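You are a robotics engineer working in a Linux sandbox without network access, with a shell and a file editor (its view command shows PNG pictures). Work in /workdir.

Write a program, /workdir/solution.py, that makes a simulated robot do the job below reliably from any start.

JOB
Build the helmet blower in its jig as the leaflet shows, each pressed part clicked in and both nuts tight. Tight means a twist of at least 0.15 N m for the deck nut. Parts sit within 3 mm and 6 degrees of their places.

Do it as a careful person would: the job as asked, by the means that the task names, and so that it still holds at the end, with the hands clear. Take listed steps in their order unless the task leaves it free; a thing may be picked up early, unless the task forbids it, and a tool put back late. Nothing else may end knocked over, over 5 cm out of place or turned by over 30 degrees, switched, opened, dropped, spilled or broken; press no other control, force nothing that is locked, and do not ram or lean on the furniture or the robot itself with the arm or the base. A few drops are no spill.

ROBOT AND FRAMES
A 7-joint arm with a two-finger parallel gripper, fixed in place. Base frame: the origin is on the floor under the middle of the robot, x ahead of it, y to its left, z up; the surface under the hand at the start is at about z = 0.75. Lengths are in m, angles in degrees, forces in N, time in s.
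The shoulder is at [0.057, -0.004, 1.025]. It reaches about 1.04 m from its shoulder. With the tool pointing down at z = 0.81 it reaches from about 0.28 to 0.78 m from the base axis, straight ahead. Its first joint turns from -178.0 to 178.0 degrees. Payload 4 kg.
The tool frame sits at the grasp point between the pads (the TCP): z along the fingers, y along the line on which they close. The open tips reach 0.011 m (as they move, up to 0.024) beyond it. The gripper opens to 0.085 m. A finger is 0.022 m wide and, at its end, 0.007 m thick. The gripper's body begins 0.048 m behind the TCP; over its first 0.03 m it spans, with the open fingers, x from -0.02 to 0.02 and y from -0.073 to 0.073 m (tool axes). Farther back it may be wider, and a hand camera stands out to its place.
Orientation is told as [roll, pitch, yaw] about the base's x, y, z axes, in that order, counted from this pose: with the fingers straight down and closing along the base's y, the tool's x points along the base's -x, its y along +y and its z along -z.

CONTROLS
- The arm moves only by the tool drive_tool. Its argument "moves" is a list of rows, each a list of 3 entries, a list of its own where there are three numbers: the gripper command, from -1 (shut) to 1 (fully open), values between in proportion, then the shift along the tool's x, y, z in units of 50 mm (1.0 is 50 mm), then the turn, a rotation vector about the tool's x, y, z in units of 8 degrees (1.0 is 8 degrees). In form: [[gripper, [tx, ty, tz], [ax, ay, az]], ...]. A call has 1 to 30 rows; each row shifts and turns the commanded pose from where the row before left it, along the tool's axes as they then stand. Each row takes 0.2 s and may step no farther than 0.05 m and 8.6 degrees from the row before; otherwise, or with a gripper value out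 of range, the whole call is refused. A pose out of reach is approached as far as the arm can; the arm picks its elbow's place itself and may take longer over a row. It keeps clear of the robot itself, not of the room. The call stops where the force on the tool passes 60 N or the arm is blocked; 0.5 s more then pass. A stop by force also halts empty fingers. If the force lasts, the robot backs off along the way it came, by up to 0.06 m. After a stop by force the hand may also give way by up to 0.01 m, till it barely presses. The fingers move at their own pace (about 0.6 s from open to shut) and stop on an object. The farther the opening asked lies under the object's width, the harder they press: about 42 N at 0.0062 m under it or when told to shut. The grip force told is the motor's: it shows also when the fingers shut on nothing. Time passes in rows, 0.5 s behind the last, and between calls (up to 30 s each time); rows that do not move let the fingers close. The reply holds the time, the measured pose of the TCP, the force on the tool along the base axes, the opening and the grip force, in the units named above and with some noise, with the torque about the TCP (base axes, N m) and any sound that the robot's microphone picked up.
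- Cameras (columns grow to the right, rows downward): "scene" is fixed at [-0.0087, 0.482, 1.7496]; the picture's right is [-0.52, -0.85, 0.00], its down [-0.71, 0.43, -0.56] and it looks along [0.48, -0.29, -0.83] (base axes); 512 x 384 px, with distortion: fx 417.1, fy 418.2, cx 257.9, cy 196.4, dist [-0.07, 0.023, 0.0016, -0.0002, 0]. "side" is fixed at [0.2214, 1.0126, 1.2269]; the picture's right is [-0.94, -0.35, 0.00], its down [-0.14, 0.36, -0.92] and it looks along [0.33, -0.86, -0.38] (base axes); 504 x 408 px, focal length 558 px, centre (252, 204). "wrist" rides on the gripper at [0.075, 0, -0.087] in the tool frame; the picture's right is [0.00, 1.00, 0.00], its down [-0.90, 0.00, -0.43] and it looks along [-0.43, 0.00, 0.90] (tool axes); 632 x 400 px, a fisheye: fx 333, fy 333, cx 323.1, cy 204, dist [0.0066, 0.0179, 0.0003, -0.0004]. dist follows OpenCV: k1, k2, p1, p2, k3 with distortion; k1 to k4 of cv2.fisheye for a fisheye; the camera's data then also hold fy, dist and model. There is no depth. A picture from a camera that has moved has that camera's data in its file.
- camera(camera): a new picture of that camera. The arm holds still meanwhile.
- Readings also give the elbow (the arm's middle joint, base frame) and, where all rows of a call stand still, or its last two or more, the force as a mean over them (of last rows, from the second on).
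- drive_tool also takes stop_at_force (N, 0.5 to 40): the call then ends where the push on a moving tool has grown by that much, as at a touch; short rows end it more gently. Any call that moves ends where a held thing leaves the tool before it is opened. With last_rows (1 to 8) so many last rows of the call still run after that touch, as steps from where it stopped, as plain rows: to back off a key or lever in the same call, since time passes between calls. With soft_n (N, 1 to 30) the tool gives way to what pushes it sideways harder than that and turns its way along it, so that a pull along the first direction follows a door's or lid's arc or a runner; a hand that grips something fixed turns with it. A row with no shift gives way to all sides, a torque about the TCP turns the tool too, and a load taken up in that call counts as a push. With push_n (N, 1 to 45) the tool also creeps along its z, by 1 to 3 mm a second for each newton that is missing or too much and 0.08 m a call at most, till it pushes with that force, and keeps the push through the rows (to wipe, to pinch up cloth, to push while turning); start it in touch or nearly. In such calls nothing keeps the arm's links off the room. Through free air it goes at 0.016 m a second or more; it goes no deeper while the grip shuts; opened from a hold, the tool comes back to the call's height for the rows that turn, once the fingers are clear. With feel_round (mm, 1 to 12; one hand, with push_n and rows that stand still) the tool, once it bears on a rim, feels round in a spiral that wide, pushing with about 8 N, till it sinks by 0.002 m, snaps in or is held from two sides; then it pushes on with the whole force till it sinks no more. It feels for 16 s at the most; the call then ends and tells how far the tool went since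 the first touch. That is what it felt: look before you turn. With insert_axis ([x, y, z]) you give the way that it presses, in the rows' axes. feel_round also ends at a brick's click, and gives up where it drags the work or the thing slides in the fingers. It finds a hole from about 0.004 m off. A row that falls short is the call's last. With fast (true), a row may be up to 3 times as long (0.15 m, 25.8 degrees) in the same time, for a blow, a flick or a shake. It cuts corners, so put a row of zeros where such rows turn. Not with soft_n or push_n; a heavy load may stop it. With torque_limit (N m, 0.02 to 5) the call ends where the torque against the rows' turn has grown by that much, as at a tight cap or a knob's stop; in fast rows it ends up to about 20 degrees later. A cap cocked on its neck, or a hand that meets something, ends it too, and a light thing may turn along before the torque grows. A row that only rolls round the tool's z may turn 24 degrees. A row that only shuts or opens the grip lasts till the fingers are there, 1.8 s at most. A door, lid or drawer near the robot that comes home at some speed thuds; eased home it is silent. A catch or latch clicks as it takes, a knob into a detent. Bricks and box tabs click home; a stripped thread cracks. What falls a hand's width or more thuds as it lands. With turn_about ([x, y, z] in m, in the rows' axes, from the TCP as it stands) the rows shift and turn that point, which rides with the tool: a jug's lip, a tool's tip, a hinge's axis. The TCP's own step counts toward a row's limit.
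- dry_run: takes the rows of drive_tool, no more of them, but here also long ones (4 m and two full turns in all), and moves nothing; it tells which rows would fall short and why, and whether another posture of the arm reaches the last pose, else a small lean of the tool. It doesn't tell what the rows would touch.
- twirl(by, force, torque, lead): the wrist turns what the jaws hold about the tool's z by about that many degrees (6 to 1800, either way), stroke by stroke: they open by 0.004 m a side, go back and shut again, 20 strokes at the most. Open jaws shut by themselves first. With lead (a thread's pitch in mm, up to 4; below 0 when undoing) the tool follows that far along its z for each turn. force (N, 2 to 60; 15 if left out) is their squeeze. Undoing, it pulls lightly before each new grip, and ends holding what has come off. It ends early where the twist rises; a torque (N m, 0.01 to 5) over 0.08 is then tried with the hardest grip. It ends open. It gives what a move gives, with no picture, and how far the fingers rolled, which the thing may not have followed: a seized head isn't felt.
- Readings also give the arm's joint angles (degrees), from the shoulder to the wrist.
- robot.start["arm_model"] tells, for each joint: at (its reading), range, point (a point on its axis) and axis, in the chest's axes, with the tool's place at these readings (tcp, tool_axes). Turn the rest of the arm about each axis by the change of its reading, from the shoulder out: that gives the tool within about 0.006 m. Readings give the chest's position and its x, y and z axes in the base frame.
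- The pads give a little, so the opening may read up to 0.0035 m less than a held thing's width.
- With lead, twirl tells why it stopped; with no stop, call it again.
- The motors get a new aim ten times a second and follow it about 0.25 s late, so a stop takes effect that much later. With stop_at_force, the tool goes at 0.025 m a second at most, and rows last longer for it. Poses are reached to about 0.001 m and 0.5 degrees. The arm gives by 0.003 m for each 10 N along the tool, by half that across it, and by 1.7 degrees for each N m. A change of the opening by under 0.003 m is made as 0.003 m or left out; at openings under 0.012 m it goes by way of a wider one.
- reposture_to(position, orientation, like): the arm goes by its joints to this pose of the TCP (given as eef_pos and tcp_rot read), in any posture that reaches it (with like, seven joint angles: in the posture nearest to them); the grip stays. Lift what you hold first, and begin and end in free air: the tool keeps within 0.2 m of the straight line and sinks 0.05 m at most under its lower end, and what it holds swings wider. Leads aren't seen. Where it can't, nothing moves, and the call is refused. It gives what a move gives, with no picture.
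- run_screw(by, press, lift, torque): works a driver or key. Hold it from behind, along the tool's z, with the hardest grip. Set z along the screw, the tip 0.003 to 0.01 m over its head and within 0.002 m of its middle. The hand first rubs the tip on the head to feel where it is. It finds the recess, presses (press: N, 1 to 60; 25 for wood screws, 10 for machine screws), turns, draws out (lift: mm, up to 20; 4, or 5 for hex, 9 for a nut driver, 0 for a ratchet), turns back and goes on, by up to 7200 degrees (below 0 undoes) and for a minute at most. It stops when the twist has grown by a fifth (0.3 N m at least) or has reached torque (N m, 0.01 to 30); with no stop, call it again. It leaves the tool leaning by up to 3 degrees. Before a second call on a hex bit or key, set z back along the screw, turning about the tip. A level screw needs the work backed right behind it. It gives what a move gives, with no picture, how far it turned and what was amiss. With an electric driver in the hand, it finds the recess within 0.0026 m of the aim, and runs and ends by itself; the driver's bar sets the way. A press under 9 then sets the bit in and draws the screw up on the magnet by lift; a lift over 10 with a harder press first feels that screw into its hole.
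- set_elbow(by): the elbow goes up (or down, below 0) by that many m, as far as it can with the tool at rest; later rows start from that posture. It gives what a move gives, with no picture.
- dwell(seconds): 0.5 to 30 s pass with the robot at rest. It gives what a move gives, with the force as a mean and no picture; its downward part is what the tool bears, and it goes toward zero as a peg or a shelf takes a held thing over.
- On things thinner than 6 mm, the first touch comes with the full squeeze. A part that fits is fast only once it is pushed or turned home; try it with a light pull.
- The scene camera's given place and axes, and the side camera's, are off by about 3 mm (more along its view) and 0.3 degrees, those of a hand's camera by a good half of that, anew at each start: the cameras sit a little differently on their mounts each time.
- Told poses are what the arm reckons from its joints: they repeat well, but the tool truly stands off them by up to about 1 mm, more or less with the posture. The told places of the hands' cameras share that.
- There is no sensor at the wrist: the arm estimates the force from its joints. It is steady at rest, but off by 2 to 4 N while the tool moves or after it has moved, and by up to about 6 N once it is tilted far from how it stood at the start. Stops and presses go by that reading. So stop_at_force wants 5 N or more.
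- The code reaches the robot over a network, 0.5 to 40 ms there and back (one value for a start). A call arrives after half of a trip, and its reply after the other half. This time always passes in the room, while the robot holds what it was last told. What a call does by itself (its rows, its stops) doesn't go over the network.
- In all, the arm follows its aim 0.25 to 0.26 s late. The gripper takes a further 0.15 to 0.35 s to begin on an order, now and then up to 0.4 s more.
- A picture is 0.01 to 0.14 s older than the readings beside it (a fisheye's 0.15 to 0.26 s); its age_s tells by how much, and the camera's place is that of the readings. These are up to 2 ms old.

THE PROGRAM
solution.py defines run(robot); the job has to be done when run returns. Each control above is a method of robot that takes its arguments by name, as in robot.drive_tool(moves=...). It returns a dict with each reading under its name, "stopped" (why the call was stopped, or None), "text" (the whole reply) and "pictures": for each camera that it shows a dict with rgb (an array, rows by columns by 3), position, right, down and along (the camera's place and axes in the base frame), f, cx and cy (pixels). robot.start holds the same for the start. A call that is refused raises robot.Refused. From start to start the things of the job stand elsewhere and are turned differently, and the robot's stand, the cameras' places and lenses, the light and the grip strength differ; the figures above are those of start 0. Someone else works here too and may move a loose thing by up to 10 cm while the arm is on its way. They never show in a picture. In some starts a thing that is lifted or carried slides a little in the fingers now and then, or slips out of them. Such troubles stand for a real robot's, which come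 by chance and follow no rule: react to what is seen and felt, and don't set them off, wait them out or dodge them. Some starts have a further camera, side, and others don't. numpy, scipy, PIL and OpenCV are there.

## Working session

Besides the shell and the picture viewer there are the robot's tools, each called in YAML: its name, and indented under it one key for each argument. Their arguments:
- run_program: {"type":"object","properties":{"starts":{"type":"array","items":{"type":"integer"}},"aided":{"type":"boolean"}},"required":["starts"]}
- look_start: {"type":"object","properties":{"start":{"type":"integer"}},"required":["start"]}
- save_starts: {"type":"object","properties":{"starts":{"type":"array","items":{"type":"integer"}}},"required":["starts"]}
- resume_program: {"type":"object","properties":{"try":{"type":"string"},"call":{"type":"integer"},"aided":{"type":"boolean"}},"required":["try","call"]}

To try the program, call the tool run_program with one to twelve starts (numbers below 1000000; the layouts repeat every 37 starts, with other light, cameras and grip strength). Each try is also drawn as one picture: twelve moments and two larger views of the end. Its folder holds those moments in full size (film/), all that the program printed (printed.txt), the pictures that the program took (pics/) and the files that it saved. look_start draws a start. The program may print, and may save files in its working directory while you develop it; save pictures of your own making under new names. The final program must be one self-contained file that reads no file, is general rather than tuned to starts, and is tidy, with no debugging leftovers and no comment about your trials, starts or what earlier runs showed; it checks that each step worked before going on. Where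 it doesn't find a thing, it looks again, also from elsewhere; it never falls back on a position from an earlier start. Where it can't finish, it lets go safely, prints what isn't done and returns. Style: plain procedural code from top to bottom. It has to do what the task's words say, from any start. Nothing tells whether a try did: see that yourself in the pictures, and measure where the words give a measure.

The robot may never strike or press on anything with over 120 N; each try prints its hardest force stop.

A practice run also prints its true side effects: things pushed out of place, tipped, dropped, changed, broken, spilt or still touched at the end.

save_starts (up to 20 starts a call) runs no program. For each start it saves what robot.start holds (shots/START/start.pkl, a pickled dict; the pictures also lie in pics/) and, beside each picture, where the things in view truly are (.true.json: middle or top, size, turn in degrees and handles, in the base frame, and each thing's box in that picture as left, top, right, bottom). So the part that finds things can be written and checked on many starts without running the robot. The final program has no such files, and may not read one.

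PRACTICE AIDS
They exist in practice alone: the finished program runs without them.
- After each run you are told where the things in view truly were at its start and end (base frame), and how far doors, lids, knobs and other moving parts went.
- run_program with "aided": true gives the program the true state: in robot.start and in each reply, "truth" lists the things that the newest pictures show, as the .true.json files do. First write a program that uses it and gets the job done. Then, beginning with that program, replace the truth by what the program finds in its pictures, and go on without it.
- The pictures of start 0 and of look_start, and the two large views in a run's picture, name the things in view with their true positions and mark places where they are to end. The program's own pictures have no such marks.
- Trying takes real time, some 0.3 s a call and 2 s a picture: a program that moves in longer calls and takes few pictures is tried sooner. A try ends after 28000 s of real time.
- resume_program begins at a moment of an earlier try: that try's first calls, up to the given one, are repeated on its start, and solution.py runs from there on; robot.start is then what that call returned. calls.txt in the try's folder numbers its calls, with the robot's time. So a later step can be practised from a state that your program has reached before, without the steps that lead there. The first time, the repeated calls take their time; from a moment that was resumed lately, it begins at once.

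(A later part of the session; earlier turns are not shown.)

```bash
cd /workdir && cat src/50_travel.py src/60_survey.py src/65_plan.py
```

```text
# ---------------------------------------------------------------- keeping clear of things

def surroundings(skip=(), bench=True):
    bodies = things(skip)
    return bodies + [(S.jig @ T, model) for T, model in BENCH] if bench and S.jig is not None else bodies


def gap(points, bodies, most=0.03):
    """The least distance of the points from the bodies, counted up to most."""
    for T, model in bodies:
        near = points[norm(points - apply(T, model["middle"])) < model["reach"] + most]
        local = apply(inv(T), near)
        for prism in model["room"]:
            close = ((local[:, 2] < prism[3] + most) & (np.abs(local[:, 0] - prism[0]) < prism[4] + most)
                     & (np.abs(local[:, 1] - prism[1]) < prism[5] + most))
            if close.any():
                most = min(most, distance([prism], local[close]).min())
        if most < 0:
            break
    return most


def carried_points():
    """Points on the hand and on what it holds, in the tool frame."""
    points = hand_points(round(S.width / MM / 2) * 2)[::3]
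    if S.held is not None:
        points = np.vstack([points, apply(S.hold, SHAPES[S.held.kind]["skin"])])
    return points


def within_reach(T):
    """The pose drawn toward the robot as far as the arm's length requires."""
    to_wrist = T[:3, 3] - S.hand_length * T[:3, 2] - S.shoulder
    excess = norm(to_wrist[:2]) - np.sqrt((S.upper_arm + S.forearm - 0.014) ** 2 - to_wrist[2] ** 2)
    return shift(*(-max(excess, 0) * unit(to_wrist[:2]))) @ T


def way_to(goal):
    """Waypoints to the goal: straight up, across at the lowest height that clears everything, and straight down."""
    points, bodies = carried_points(), surroundings()
    start = S.aim
    far = norm(goal[:2, 3] - start[:2, 3]) + 0.1 * norm(untwist(inv(start) @ goal)[3:])
    room = min(0.025, 0.004 + 0.3 * far)
    for height in np.arange(min(start[2, 3], goal[2, 3]), 1.2, 0.015):
        a, b = (within_reach(raised(T, height - T[2, 3])) if height > T[2, 3] else T for T in (start, goal))
        if all(gap(apply(T, points), bodies, room) >= room for T in [a] + between(a, b, 0.02, 12.0)):
            break
    return [T for T, end in ((a, start), (b, goal)) if T is not end] + [goal]


def travel(goal, settle=2):
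    if not move(*way_to(goal), settle=settle):
        raise Trouble("the arm did not get where it was sent: " + str(S.reply["stopped"] or "out of reach"))


def camera_pose(target, far, R):
    """The pose with the tool turned as R from which the camera looks straight at the target from that far."""
    R = R[:3, :3]
    return pose(target - R @ (CAMERA_AT + far * unit(np.array([-0.43, 0.0, 0.9]))), R)


def unwind(p):
    """Brings the arm into its plain posture, elbow up and wrist in mid range, high over the bench's front."""
    move(within_reach(raised(S.aim, max(0.0, 1.1 - S.aim[2, 3]))))
    side = azimuth(p)
    for far, height in ((0.42, 1.1), (0.36, 1.15), (0.48, 1.2)):
        goal = np.r_[S.shoulder[:2] + far * unit(p[:2] - S.shoulder[:2]), height]
        try:
            take_reading(S.robot.reposture_to(position=goal.tolist(), orientation=[0.0, 0.0, float(wrap(side + 180))],
                                              like=[float(side), 15, 0, 80, 0, 85, 0]))
            S.aim = S.tool
            return
        except S.robot.Refused:
            continue


# ---------------------------------------------------------------- the first look round

def new_part(name, kind, T=None, fixed=False):
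    part = types.SimpleNamespace(name=name, kind=kind, T=T, fixed=fixed, seat=None)
    S.parts.append(part)
    return part


def named(name):
    return next(part for part in S.parts if part.name == name)


def survey(spots, far=0.28):
    """Pictures from above of spots given in the jig's frame."""
    views = []
    for x, y in spots:
        target = apply(S.jig, (x, y, 0))
        options = [camera_pose(target, far, S.jig @ turn("x", lean) @ turn("z", yaw) @ DOWN)
                   for yaw in (-90, -120, -60) for lean in (22, 10, 35, 0, 48)]
        for goal in options:
            if strain(goal) < 1 and gap(apply(goal, hand_points(84)), surroundings()) >= 0.03:
                travel(goal)
                views.append(look())
                break
    return views


def find_base(views):
    """The jig's pose from views of it, starting from the rough one; None if the base is not seen there."""
    model, base = SHAPES["base"], S.jig[:3, 3]
    views = sorted(views, key=lambda view: norm(view["T"][:3, 3] - base))[:2]
    guesses = [S.jig @ turn("z", a) for a in np.arange(-6, 6.1, 1.5)]
    T = best_match(model, guesses, views, 0.045, 0.0015)[0][1]
    T, share = fit(model, T, views, leeway((10, 10, 3), (0.1, 0.1, 3)), spans=(3, 3, 2, 2, 1.5))
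    return shift(0, 0, base[2] - T[2, 3]) @ T if share > 0.3 else None


def calibrate():
    """Looks at the base from all round, which fixes both the jig's place and the camera's seat."""
    target, views = apply(S.jig, (0, 0, 0.012)), []
    for wrist, lean in ((-125, 0), (-60, 0), (0, 24), (0, -12), (60, 0), (125, 0)):
        outward = np.cross(-UP, np.r_[unit(target[:2] - S.shoulder[:2]), 0])
        goal = camera_pose(target, 0.225, tool_at(target, wrist, np.radians(lean) * outward))
        if np.isfinite(strain(goal)):
            travel(goal, settle=3)
            views.append(look())
    S.jig = calibrate_camera(views, S.jig)
    return views


# ---------------------------------------------------------------- choosing grasps

# Where each kind is gripped (mm): its width between the pads, the yaw of the closing line from its y axis
# (None: round), half the face's breadth, and the heights between which the face lies.
GRIPS = {
    "motor": [(29.6, None, 0, 1, 27.5)],
    "fan": [(18, None, 0, 11, 20.3)],
    "filter": [(70, 0, 6, 0, 48), (12, 90, 35, 0, 48)],
    "timer": [(20, 0, 11, 0, 40), (22, 90, 10, 0, 40)],
    "cutout": [(14, 0, 12, 0, 28), (24, 90, 7, 0, 28)],
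    "deck": [(50, None, 0, 44, 59)],
    "nut": [(22, None, 0, 0, 12)],
    "wheel": [(23, None, 0, 0, 10.2)],
    "heater": [(41.5, None, 0, 0, 30)],
    "duct": [(57, None, 0, 0, 90)],
    "guard": [(56.6, None, 0, 7.7, 18.8)],
    "prop": [(17.6, None, 0, 75.5, 80.4)],
}


def is_round(kind):
    return KINDS[kind].spin < 90


def grasps(kind, T, tilts):
    """The ways to grip a kind that rests at T, tilted so many degrees from its axis: (cost, width, tool in its frame)."""
    first_yaw = heading(np.cross(T[2, :3], UP)) - 90 if abs(T[2, 2]) < 0.998 else 0.0
    for width, yaw, breadth, z0, z1 in GRIPS[kind]:
        across, up = np.meshgrid(np.linspace(-breadth, breadth, 15 if breadth else 1), np.linspace(z0, z1, 25))
        face = np.c_[across.ravel(), 0 * up.ravel(), up.ravel()] * MM
        tip = fingertip(width * MM)
        for tilt in tilts:
            yaws = [a for a in (first_yaw + np.arange(0, 360, 15) if yaw is None else (yaw, yaw + 180))
                    if abs((T @ turn("z", a))[2, 1]) < 0.26 and (T @ turn("z", a) @ turn("y", tilt))[2, 2] > 0.33]
            if tilt == 0:
                places = [(z1, bite) for bite in (5, 6.5, 8, 9.5, 11, 13, 16, 20, 25, 30) if bite < z1 - z0 + 10]
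            else:
                places = itertools.product(np.linspace(z0, z1, 3 + min(int((z1 - z0) / 5), 7))[1:], (0, 2.5, 5, 8, 12))
            for height, bite in places if yaws else []:
                G = shift(0, 0, height * MM) @ turn("y", tilt) @ DOWN @ shift(0, 0, bite * MM - tip)
                on_pad = apply(inv(G), face)
                on_pad = on_pad[(np.abs(on_pad[:, 0]) < 10 * MM) & (on_pad[:, 2] < tip - 0.5 * MM) & (on_pad[:, 2] > tip - 0.036)]
                lever = norm(on_pad.std(0)) if len(on_pad) > 3 else 0.0
                if lever > 1.1 * MM:
                    for a in yaws:
                        slope = abs((T @ turn("z", a))[2, 1])
                        yield 4 * MM / lever + 3 * slope + abs(tilt) / 90, width * MM, turn("z", a) @ G


def room_for_hand(tool, width, bodies, own):
    """(cost, margin): how tight it is to come down onto a grasp with the fingers a margin wider on each side."""
    best = (np.inf, None)
    shut = gap(apply(tool, hand_points(round(width / MM))), bodies, 0.006)
    for margin in (5 * MM, 3 * MM, 2 * MM) if shut > 0.8 * MM else ():
        points = apply(tool, hand_points(round(min(width + 2 * margin, WIDEST) / MM)))
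        low = points[points[:, 2] < points[:, 2].min() + 0.06]
        points = np.vstack([points] + [low[::2] + rise * UP for rise in (0.008, 0.02, 0.04)])
        room = min(shut, gap(points, bodies, 0.006), gap(points, [own], 0.006) + 0.5 * MM)
        if room > 0.8 * MM:
            best = min(best, (3 * MM / room + 2 * MM / margin - 0.9, margin), key=lambda item: item[0])
        if room >= min(shut, margin):
            break
    return best


def tool_cost(tool):
    lean, wrist = lean_and_wrist(tool)
    return 2 * strain(tool) + 0.5 * norm(lean) ** 2


def plan_transfer(part, targets, tilts, good_enough=0.0):
    """The best grasp to take the part from where it rests to one of the (cost, pose) targets, or None."""
    model, bodies, known = SHAPES[part.kind], surroundings([part.name]), {}

    def room(tool, width, T):
        key = (np.round(tool[:3] * 500).astype(int).tobytes(), width)
        if key not in known:
            known[key] = room_for_hand(tool, width, bodies, (T, model))
        return known[key]

    def ends(G):
        """The target poses for this grasp with the arm's cost there, cheapest first."""
        lean = angle_between(G[:3, 2], -UP)
        level = inv(turn("z", heading(G[:2, 1]))) if is_round(part.kind) else np.eye(4)
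        key = np.round((level @ G)[:3, :3], 2).tobytes(), round(lean)
        if key not in known:
            known[key] = sorted(((cost + tool_cost(P @ level @ G), k) for k, (cost, P) in enumerate(targets)))[:12]
        return [(cost, targets[k][1] @ level) for cost, k in known[key] if np.isfinite(cost)]

    options = []
    middle = shift(*model["middle"])
    for T in [part.T] + ([part.T @ middle @ INVERTED @ inv(middle)] if KINDS[part.kind].flips else []):
        for cost, width, G in grasps(part.kind, T, tilts):
            cost += tool_cost(T @ G)
            if np.isfinite(cost) and ends(G):
                options.append((cost + ends(G)[0][0], cost, T, width, G))
    best = types.SimpleNamespace(cost=np.inf)
    for least, cost, T, width, G in sorted(options, key=lambda option: option[0]):
        if least > best.cost - 0.1:
            break
        tight, margin = room(T @ G, width, T)
        for end_cost, P in ends(G):
            if cost + tight + end_cost > best.cost - 0.1:
                break
            end_tight, end_margin = room(P @ G, width, P)
            if cost + tight + end_cost + end_tight < best.cost and np.isfinite(strain(P @ G)):
                best = types.SimpleNamespace(cost=cost + tight + end_cost + end_tight, T=T, G=G, P=P, width=width,
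                                             margin=margin, end_margin=end_margin)
    return best if np.isfinite(best.cost) else None


def seat_of(part):
    return named(part.host).T @ part.seat


def seats(part):
    step = 15 if is_round(part.kind) else KINDS[part.kind].spin
    return [(0.0, seat_of(part) @ turn("z", yaw)) for yaw in np.arange(0, 360, step)]


def parking_places(part, rest):
    """Free spots on the bench's front strip, with the part turned as rest and at all yaws."""
    model, others, out = SHAPES[part.kind], things([part.name]), []
    for x, y in itertools.product(np.arange(-0.48, 0.49, 0.06), (-0.17, -0.23)):
        spot = apply(S.jig, (x, y - max(0.0, model["reach"] - 0.06), 0))
        far = norm(spot[:2] - S.shoulder[:2])
        if 0.38 < far < 0.66 and gap(spot[None], others, 0.2) > model["reach"] + 0.05:
            out.append((2 * norm(spot - part.T[:3, 3]) + 3 * abs(far - 0.52), spot))
    poses = []
    for cost, spot in sorted(out, key=lambda item: item[0])[:8]:
        T = settled(model, pose(spot, rest[:3, :3]) @ shift(*-model["middle"]))
        poses += [(cost, shift(*spot) @ turn("z", yaw) @ shift(*-spot) @ T) for yaw in range(0, 360, 20)]
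    return poses


def tilt_of(part):
    tilt = angle_between(part.T[:3, 2], UP)
    return min(tilt, 180 - tilt) if KINDS[part.kind].flips else tilt


def next_move(part):
    """A plan that takes the part to its seat or else to a spot from which that is easier; None if there is none."""
    tilt = tilt_of(part)
    if tilt < 7:
        plan = plan_transfer(part, seats(part), [0])
        if plan:
            plan.home = True
            return plan
    tilts = [0, 11, -11, 22, -22, 33, -33] if tilt < 45 else [t * s for t in (48, 55, 62, 69) for s in (1, -1)]
    plan = plan_transfer(part, parking_places(part, UPRIGHT), tilts) if tilt < 135 else None
    if plan:
        plan.home = False
    return plan
```

```bash
cd /workdir && cat src/70_handle.py src/90_job.py dev/build.py dev/w_fmt.py dev/w_log.py dev/lg.sh dev/core.py dev/data.py dev/mont.py dev/t6.py
```

```text
# ---------------------------------------------------------------- looking closely

def close_views(target, reach, skip, number=2):
    """Pictures of a spot from near by, from sides as different as the arm allows."""
    outward = np.cross(-UP, np.r_[unit(target[:2] - S.shoulder[:2]), 0])
    bodies, blockers = surroundings(), blockers_near(target, skip)
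    around = target + reach * np.array([(0.7, 0, 0), (-0.7, 0, 0), (0, 0.7, 0), (0, -0.7, 0), (0, 0, 0)])
    points, options = hand_points(round(S.opening / MM))[::2], []
    for wrist, lean in itertools.product(range(-120, 121, 30), (0, 14, 28)):
        for far in max(0.16, 0.12 + 0.9 * reach) + np.arange(0, 0.13, 0.02):
            goal = camera_pose(target, far, tool_at(target, wrist, np.radians(lean) * outward))
            if np.isfinite(strain(goal)) and gap(apply(goal, points), bodies, 0.018) >= 0.018:
                eye = apply(goal, CAMERA_AT)
                hid = np.any([hidden(prisms, apply(inv(T), around), apply(inv(T), eye)) for T, prisms in blockers] + [0 * around[:, 0]], 0)
                options.append((strain(goal) + 10 * far + 3 * hid.mean() + lean / 100, goal, unit(eye - target)))
                break
    views, taken = [], []
    while options and len(views) < number:
        costs = [cost + 0.2 * abs(lean_and_wrist(goal)[1] - lean_and_wrist(S.aim)[1]) / 90
                 + (sum(max(0, 48 - angle_between(way, other)) for other in taken) / 12 if taken else 0)
                 for cost, goal, way in options]
        _, goal, way = options.pop(int(np.argmin(costs)))
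        travel(goal)
        views.append(look())
        taken.append(way)
    return views


def inspect(part):
    """Measures where a loose part rests. Returns whether it is still about where it was thought to be."""
    model = SHAPES[part.kind]
    views = close_views(apply(part.T, model["middle"]), model["reach"], [part.name])
    blockers = blockers_near(part.T[:3, 3], [part.name])
    guess = best_match(model, [part.T], views, 6 * MM, 0.75 * MM, blockers)[0][1]
    found = [fit(model, T, views, leeway(3, 5), blockers) for T in look_alikes(part.kind, guess)]
    T, share = max(found, key=lambda item: item[1])
    log("inspect", part.name, [round(f[1], 2) for f in found], brief(T), "moved", small(inv(part.T) @ T), against_truth(part, T))  #D
    part.T = T if share > 0.35 else None
    return part.T is not None


# ---------------------------------------------------------------- taking and putting down

def pick_up(part, plan):
    model, part.T = SHAPES[part.kind], plan.T
    grasp = part.T @ plan.G
    S.opening = min(plan.width + 2 * plan.margin, WIDEST)
    tips = apply(grasp, hand_points(round(S.opening / MM)))[:, 2].min()
    hover = max(apply(part.T, model["skin"])[:, 2].max() - tips, 0.01) + 0.008
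    travel(within_reach(raised(grasp, hover)), settle=3)
    view = look()
    T, share = fit(model, part.T, [view], leeway((2, 2, 0.3), (0.3, 0.3, 2)), blockers_near(part.T[:3, 3], [part.name]))
    log("hover", round(share, 2), small(inv(part.T) @ T))  #D
    if share < 0.25 or norm(apply(T, model["middle"]) - apply(part.T, model["middle"])) > 3 * MM:
        raise Trouble("the " + part.name + " is no longer where it was")
    part.T, grasp = T, T @ plan.G
    move(raised(grasp, hover - 0.005))
    if not move(grasp, step=0.008, settle=1, stop_at_force=9):
        raise Trouble("the fingers met something on the way down to the " + part.name)
    set_opening(max(plan.width - 0.009, 0.0))
    stay(2)
    log("grip", round(S.width / MM, 2), "of", plan.width / MM, S.reply["grip_force"], small(inv(grasp) @ S.tool))  #D
    if not -0.0045 < S.width - plan.width < 0.0015:
        set_opening(min(plan.width + 2 * plan.margin, WIDEST))
        raise Trouble("the fingers did not close on the " + part.name + " as they should")
    off = apply(inv(S.tool), grasp[:3, 3])
    S.held, S.hold, S.grip_width = part, shift(off[0], 0, off[2]) @ inv(plan.G), S.width
    move(within_reach(raised(S.aim, 0.02)), step=0.01, settle=2)
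    measure_hold(look())


def measure_hold(view):
    """Refines how the part sits in the fingers."""
    part = S.held
    if abs(S.width - S.grip_width) > 0.004:
        raise Trouble("the " + part.name + " slipped out of the fingers")
    model, before = SHAPES[part.kind], view["tool"] @ S.hold
    spin = 4 if GRIPS[part.kind][0][1] is None else 1.0
    T, share = fit(model, before, [view], leeway((1.5, 0.4, 0.5), (0.7, 2.5, spin)), blockers_near(before[:3, 3]),
                   axes=view["tool"][:3, :3])
    S.hold = inv(view["tool"]) @ T
    log("hold", round(share, 2), small(inv(view["tool"]) @ T @ inv(before) @ view["tool"]), against_truth(part, T))  #D


def tool_for(target, like):
    """The tool pose that puts the held part at the target; a round part may keep the turn that it has with like."""
    if is_round(S.held.kind):
        now = (like @ S.hold)[:3, :3]
        target = pose(target[:3, 3], Rotation.from_rotvec(np.cross(now[:, 2], target[:3, 2])).as_matrix() @ now)
    return target @ inv(S.hold)


def let_go(width, margin):
    part = S.held
    part.T, S.held = S.tool @ S.hold, None
    set_opening(min(width + 2 * margin, WIDEST))
    stay()
    tips = apply(S.tool, hand_points(round(S.opening / MM)))[:, 2].min()
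    move(within_reach(raised(S.aim, apply(part.T, SHAPES[part.kind]["skin"])[:, 2].max() - tips + 0.01)), step=0.015)


def put_down(plan):
    planned = plan.P @ plan.G
    travel(raised(tool_for(plan.P, planned), 0.012), settle=3)
    measure_hold(look())
    goal = tool_for(plan.P, planned)
    move(raised(goal, 0.005))
    move(raised(goal, -0.4 * MM), step=0.003, settle=1, stop_at_force=7)
    log("put", small(inv(goal) @ S.tool), S.reply["ft_force"], S.reply["stopped"])  #D
    let_go(plan.width, plan.end_margin)


# ---------------------------------------------------------------- fitting parts

def line_up(part, plan):
    """Brings the held part just over its seat, by what one picture shows of both. Returns the seated tool pose."""
    host, planned = named(part.host), plan.P @ plan.G
    seat = inv(host.T) @ plan.P
    travel(raised(tool_for(plan.P, planned), part.depth + 0.005), settle=3)
    view = look()
    measure_hold(view)
    blockers = blockers_near(plan.P[:3, 3], [host.name]) + [(S.tool @ S.hold, SHAPES[part.kind]["solids"])]
    T, share = fit(SHAPES[host.kind], host.T, [view], leeway((1, 1, 0.3), (0.03, 0.03, 0.2)), blockers, (3, 2, 1.5, 1.5))
    log("host", round(share, 2), small(inv(host.T) @ T))  #D
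    goal = tool_for(T @ seat, planned)
    move(raised(goal, part.depth + 0.002), settle=2)
    log("lined", small(inv(raised(goal, part.depth + 0.002)) @ S.tool), against_truth(part, S.tool @ S.hold))  #D
    return goal


def press_in(part, plan):
    goal = line_up(part, plan)
    reply = stay(2, push_n=30, feel_round=3, insert_axis=(-S.tool[2, :3]).tolist())
    log("pressed", small(inv(goal) @ S.tool), reply["ft_force"], reply["text"].split("\n")[-3:], against_truth(part, S.tool @ S.hold))  #D
    let_go(plan.width, plan.end_margin)
    part.T, part.fixed = plan.P, True


def screw_on(part, plan):
    goal = line_up(part, plan)
    reply = stay(2, push_n=6, feel_round=2, insert_axis=(-S.tool[2, :3]).tolist())
    log("set", small(inv(goal) @ S.tool), reply["ft_force"], reply["text"].split("\n")[-3:], against_truth(part, S.tool @ S.hold))  #D
    for _ in range(3):
        reply = take_reading(S.robot.twirl(by=1080, lead=1.0, torque=0.22, force=20))
        log("twirl", small(inv(goal) @ S.tool), reply["ft_force"], reply["text"].split("\n")[-4:])  #D
        look()
        log(against_truth(part, S.tool @ S.hold))  #D
        S.aim = S.tool
        if reply["stopped"]:
            break
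    let_go(plan.width, plan.end_margin)
    part.T, part.fixed = plan.P, True


# ---------------------------------------------------------------- the job

def list_parts():
    """The leaflet's steps: each part, the part that takes it, its seat there (mm), and how deep it goes in (mm)."""
    steps = [("motor", "motor", "base", (0, 0, FLOOR), 8), ("fan", "fan", "base", (0, 0, 34), 12)]
    steps += [(side + " filter", "filter", "base", (*at, FLOOR), 12) for side, at in zip(("right", "left"), SLOTS)]
    steps += [("timer", "timer", "base", (*TIMER_AT, FLOOR), 8), ("cutout", "cutout", "base", (*CUTOUT_AT, FLOOR), 8),
              ("deck", "deck", "base", (0, 0, RIM), 14)]
    steps += [(side + " nut", "nut", "deck", (*at, 44), 9) for side, at in zip(("right", "left"), STUDS)]
    steps += [("timer wheel", "wheel", "deck", (*TIMER_AT, 45), 10), ("heater ring", "heater", "deck", (0, 0, 44), 15),
              ("duct", "duct", "deck", (0, 0, 44), 15), ("guard", "guard", "duct", (0, 0, 82.3), 8)]
    steps += [("prop " + str(k + 1), "prop", "deck", (*at, 44), 9) for k, at in enumerate(CORNERS)]
    for name, kind, host, seat, depth in steps:
        part = new_part(name, kind)
        part.host, part.seat, part.depth = host, shift(*np.array(seat) * MM), depth * MM


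def look_round():
    _, S.jig = guess_jig(make_view(S.robot.start["pictures"]["scene"]))
    unwind(apply(S.jig, (-0.25, 0, 0)))
    views = survey([(x, 0.0) for x in np.linspace(-0.42, 0.42, 7)] + [(x, -0.13) for x in np.linspace(0.42, -0.42, 5)])
    S.jig = find_base(views)
    base = new_part("base", "base", S.jig, fixed=True)
    list_parts()
    for _ in range(1):
        calibrate()
    base.T = S.jig
    for view in views:
        view["T"] = view["told"] @ S.mount
    find_parts(views)


def fit_part(part):
    while not part.fixed:
        inspect(part)
        plan = next_move(part)
        log("plan", part.name, describe(plan))  #D
        pick_up(part, plan)
        if plan.home:
            (screw_on if part.kind == "nut" else press_in)(part, plan)
        else:
            put_down(plan)


def run(robot):
    begin(robot)
    look_round()
    for part in S.parts[1:]:
        fit_part(part)
        look()  #D
        log("END", part.name, against_truth(part, part.T))  #D
import glob,sys
s=''.join(open(f).read() for f in sorted(glob.glob('/workdir/src/*.py')))
if sys.argv[1:]==['final']: s=''.join(l for l in s.splitlines(True) if not l.rstrip().endswith('#D'))
else:
    for f in sys.argv[1:]: s+='\n\n'+open('/workdir/dev/'+f).read()
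open('/workdir/solution.py','w').write(s); compile(s,'solution.py','exec'); print(s.count('\n'),'lines')
# dev formatting helpers
def brief(T):
    J=inv(S.jig)@T; return f"({J[0,3]*1e3:.1f},{J[1,3]*1e3:.1f},{J[2,3]*1e3:.1f} yaw{heading(J[:2,0] if abs(J[2,2])>.7 else J[:2,2]):.1f} tilt{angle_between(J[:3,2],UP):.1f})"
def small(T):
    v=untwist(T)*np.r_[[1e3]*3,[57.3]*3]; return '['+' '.join(f'{a:.1f}' for a in v)+']'
def describe(p):
    if p is None: return None
    a,b=lean_and_wrist(p.T@p.G),lean_and_wrist(p.P@p.G); tip=apply(p.G,(0,0,fingertip(p.width)))
    return f"{'HOME' if p.home else 'park'} c{p.cost:.1f} w{p.width*1e3:.0f} tipz{tip[2]*1e3:.1f} m{p.margin*1e3:.0f}/{p.end_margin*1e3:.0f} lean{norm(a[0])*57.3:.0f}/{norm(b[0])*57.3:.0f} wrist{a[1]:.0f}/{b[1]:.0f}"+('' if p.home else ' to'+brief(p.P))
TRUE_NAMES={'deck':'blower deck','duct':'air duct','prop':'liner prop','filter':'air filter','heater':'heater ring','guard':'nozzle guard','fan':'fan','timer':'timer','cutout':'thermal cutout','wheel':'timer wheel','motor':'fan motor','nut':'deck nut'}
def against_truth(part,T):
    tr=getattr(S.robot,'truth',None)
    if not tr: return ''
    c=apply(T,SHAPES[part.kind]['middle']); l=[t for t in (tr['things'] if isinstance(tr,dict) else tr) if t['name']==TRUE_NAMES[part.kind]]
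    if not l: return 'T?'
    t=min(l,key=lambda t:norm(c-t['centre'])); e=(c-t['centre'])*1e3
    return f"T({e[0]:.1f},{e[1]:.1f},{e[2]:.1f} z{t.get('foot_top_z')} tilt{t.get('tilt')} yaw{t.get('yaw')})"
def debug(kind,g,f): log('find',kind,*[f"{a:.2f}/{b:.2f}"+(brief(T) if b>0.33 else '') for (a,_),(b,T) in zip(g,f)])
# dev wrapper: logs calls and prints to log.txt, keeps the pose and opening of each look
import sys, time, pickle, traceback, builtins
np.set_printoptions(precision=2, suppress=True, linewidth=200)
_run=run
class Spy:
    def __init__(s,r): s.r=r; s.start=r.start; s.Refused=r.Refused; s.n=0; s.looks=[]; s.f=open('calls_full.txt','w'); s.truth=r.start.get('truth')
    def __getattr__(s,name):
        def call(**kw):
            r=getattr(s.r,name)(**kw); s.n+=1
            if 'truth' in r: s.truth=r['truth']
            k={a:(b if a!='moves' else len(b)) for a,b in kw.items()}
            known=('t','eef_pos','tcp_rot','ft_force','wrist_torque','gripper_width','grip_force','joint angles')
            extra=[l for l in r.get('text','').split('\n') if l.split(':')[0] not in known+('elbow','chest position','chest axes',"joints allow a turn about the tool's z of")]
            s.f.write(f"{s.n} {name} {k} "+' '.join(str(r[a]) for a in known if a in r)+' | '+' ; '.join(extra)[:500]+'\n'); s.f.flush()
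            if name=='camera' and kw['camera']=='wrist':
                s.looks.append(dict(call=s.n,tool=S.tool,width=S.width,mount=S.mount,jig=S.jig,hold=S.hold,held=S.held and S.held.name,parts=[dict(vars(p)) for p in S.parts])); pickle.dump(s.looks,open('looks.pkl','wb'))
            return r
        return call
def log(*a): builtins.print(f"[{S.robot.n} {S.reply['t']:.0f}s {time.time()-T0:.0f}r]",*a,file=LOG,flush=True)
def run(robot):
    global LOG,T0
    T0=time.time(); LOG=open('log.txt','w')
    try: _run(Spy(robot))
    except BaseException: traceback.print_exc(file=LOG); LOG.flush(); builtins.print(traceback.format_exc()[-400:])
#!/bin/bash
# lg.sh run pattern
egrep "$2" /workdir/runs/$1/log.txt | sed "s/'chest position[^']*',\? \?//; s/'chest axes[^']*',\? \?//; s/np.float64//g; s/; the commanded pose is now the measured one//; s/it sank and bears again, or is held from two sides/SANK/; s/the tool went since the first touch/went/" | cut -c1-${3:-260}
import glob,sys,time
sys.path.insert(0,'/workdir/dev')
for f in sorted(glob.glob('/workdir/src/*.py')): exec(compile(open(f).read(),f,'exec'))
import geo,json,pickle
def truth(s):
    th={}
    for f in glob.glob(f'/workdir/shots/{s%37}/pics/*.true.json'):
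        for t in json.load(open(f))['things']: th[(t['name'],tuple(t['centre']))]=t
    return list(th.values())
def true_jig(s):
    l=[t for t in truth(s) if t['name']=='liner prop']; c=np.mean([t['centre'] for t in l],0)
    return pose([*c[:2],0.756])@turn('z',l[0]['yaw'])@shift(0.35333,-0.02467,0)
def fake(s):
    begin(types.SimpleNamespace(start=geo.start(s)))
exec(open('/workdir/dev/data.py').read())
# offline access to a run's wrist pictures as views
import os
def run_views(run,calib=True):
    d=glob.glob(f'/workdir/runs/{run}')[0]; s=int(d.split('start')[-1]); 
    fake(s%37 if s>39 else s)
    looks=pickle.load(open(d+'/looks.pkl','rb')); fs=sorted(glob.glob(d+'/pics/*wrist.png'))[-len(looks):]
    if os.path.exists(d+'/calib.npy'): S.jig,S.mount=np.load(d+'/calib.npy')
    else: S.jig,S.mount=looks[-1]['jig'],looks[-1]['mount']
    out=[]
    for f,l in zip(fs,looks):
        v=make_view(geo.load(f)); v['T']=v['told']@S.mount; v['tool']=l['tool']; v['hand']=[(l['tool']@T,p) for T,p in fingers(l['width'])]; v['look']=l; out.append(v)
    return out
def overlay(view,items,scale=3,centre=None,half=60):
    im=view['rgb'][...,::-1]; im=(255*(im/255.)**0.7).astype(np.uint8)
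    o=np.zeros(2)
    if centre is not None:
        c=project(view,apply(inv(view['T']),centre)); o=np.round(c-half); im=cv2.warpAffine(im,np.array([[1,0,-o[0]],[0,1,-o[1]]]),(2*half,2*half))
    im=cv2.resize(im,None,fx=scale,fy=scale,interpolation=cv2.INTER_CUBIC)
    for k,(T,m) in enumerate(items):
        p,_=edges_in_view(m,T,view,[])
        for q in (project(view,apply(inv(view['T'])@T,p))-o+0.5)*scale-0.5: cv2.circle(im,(int(q[0]*4),int(q[1]*4)),3,[(0,255,0),(255,0,255),(0,255,255)][k%3],-1,cv2.LINE_AA,2)
    return im
def sheet(ims,cols,f='a'):
    ims=list(ims)
    while len(ims)%cols: ims.append(ims[0]*0)
    cv2.imwrite(f'/workdir/tmp/{f}.png',np.vstack([np.hstack(ims[i:i+cols]) for i in range(0,len(ims),cols)]))
import cv2,glob,numpy as np,sys
# mont.py run idx,idx.. cols scale [x0 y0 x1 y1]
run=sys.argv[1]; fs=sorted(glob.glob(f'/workdir/runs/{run}*/pics/*wrist.png'))
idx=eval('list('+sys.argv[2]+')') if sys.argv[2].startswith('range') else [int(a) for a in sys.argv[2].split(',')]
cols=int(sys.argv[3]); sc=float(sys.argv[4]); box=[int(a) for a in sys.argv[5:9]] or [0,0,632,400]
ims=[]
for i in idx:
    if i>=len(fs): continue
    im=cv2.imread(fs[i])[box[1]:box[3],box[0]:box[2]]; im=cv2.resize(im,None,fx=sc,fy=sc,interpolation=cv2.INTER_CUBIC)
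    im=(255*(im/255.)**0.75).astype(np.uint8)
    cv2.putText(im,f'{i}:'+fs[i].split('/')[-1][:-10],(4,18),0,0.6,(0,0,255),2); ims.append(im)
while len(ims)%cols: ims.append(ims[0]*0)
cv2.imwrite('/workdir/tmp/a.png',np.vstack([np.hstack(ims[i:i+cols]) for i in range(0,len(ims),cols)]))
print(len(fs))
exec(open('/workdir/dev/core.py').read()); exec(open('/workdir/dev/w_fmt.py').read())
for s in sys.argv[1:]:
    fake(int(s)); S.jig,S.mount=np.load(f'/workdir/runs/008_start{s}/calib.npy')
    new_part('base','base',S.jig,True); list_parts()
    for n,k,T in pickle.load(open(f'/workdir/tmp/parts{s}.pkl','rb'))[1:]:
        next(p for p in S.parts if p.kind==k and p.T is None).T=T
    print('start',s); t1=time.time()
    for p in S.parts[1:]:
        for i in range(3):
            t0=time.time(); was=brief(p.T); plan=next_move(p)
            if len(sys.argv)==2 or plan is None or not plan.home or plan.cost>4.5: print(' ',p.name,was,describe(plan),f'{time.time()-t0:.1f}s')
            if plan is None: p.T=seat_of(p); break
            p.T=plan.P
            if plan.home: p.T=seat_of(p); break
    print(f'  {time.time()-t1:.0f}s')
```

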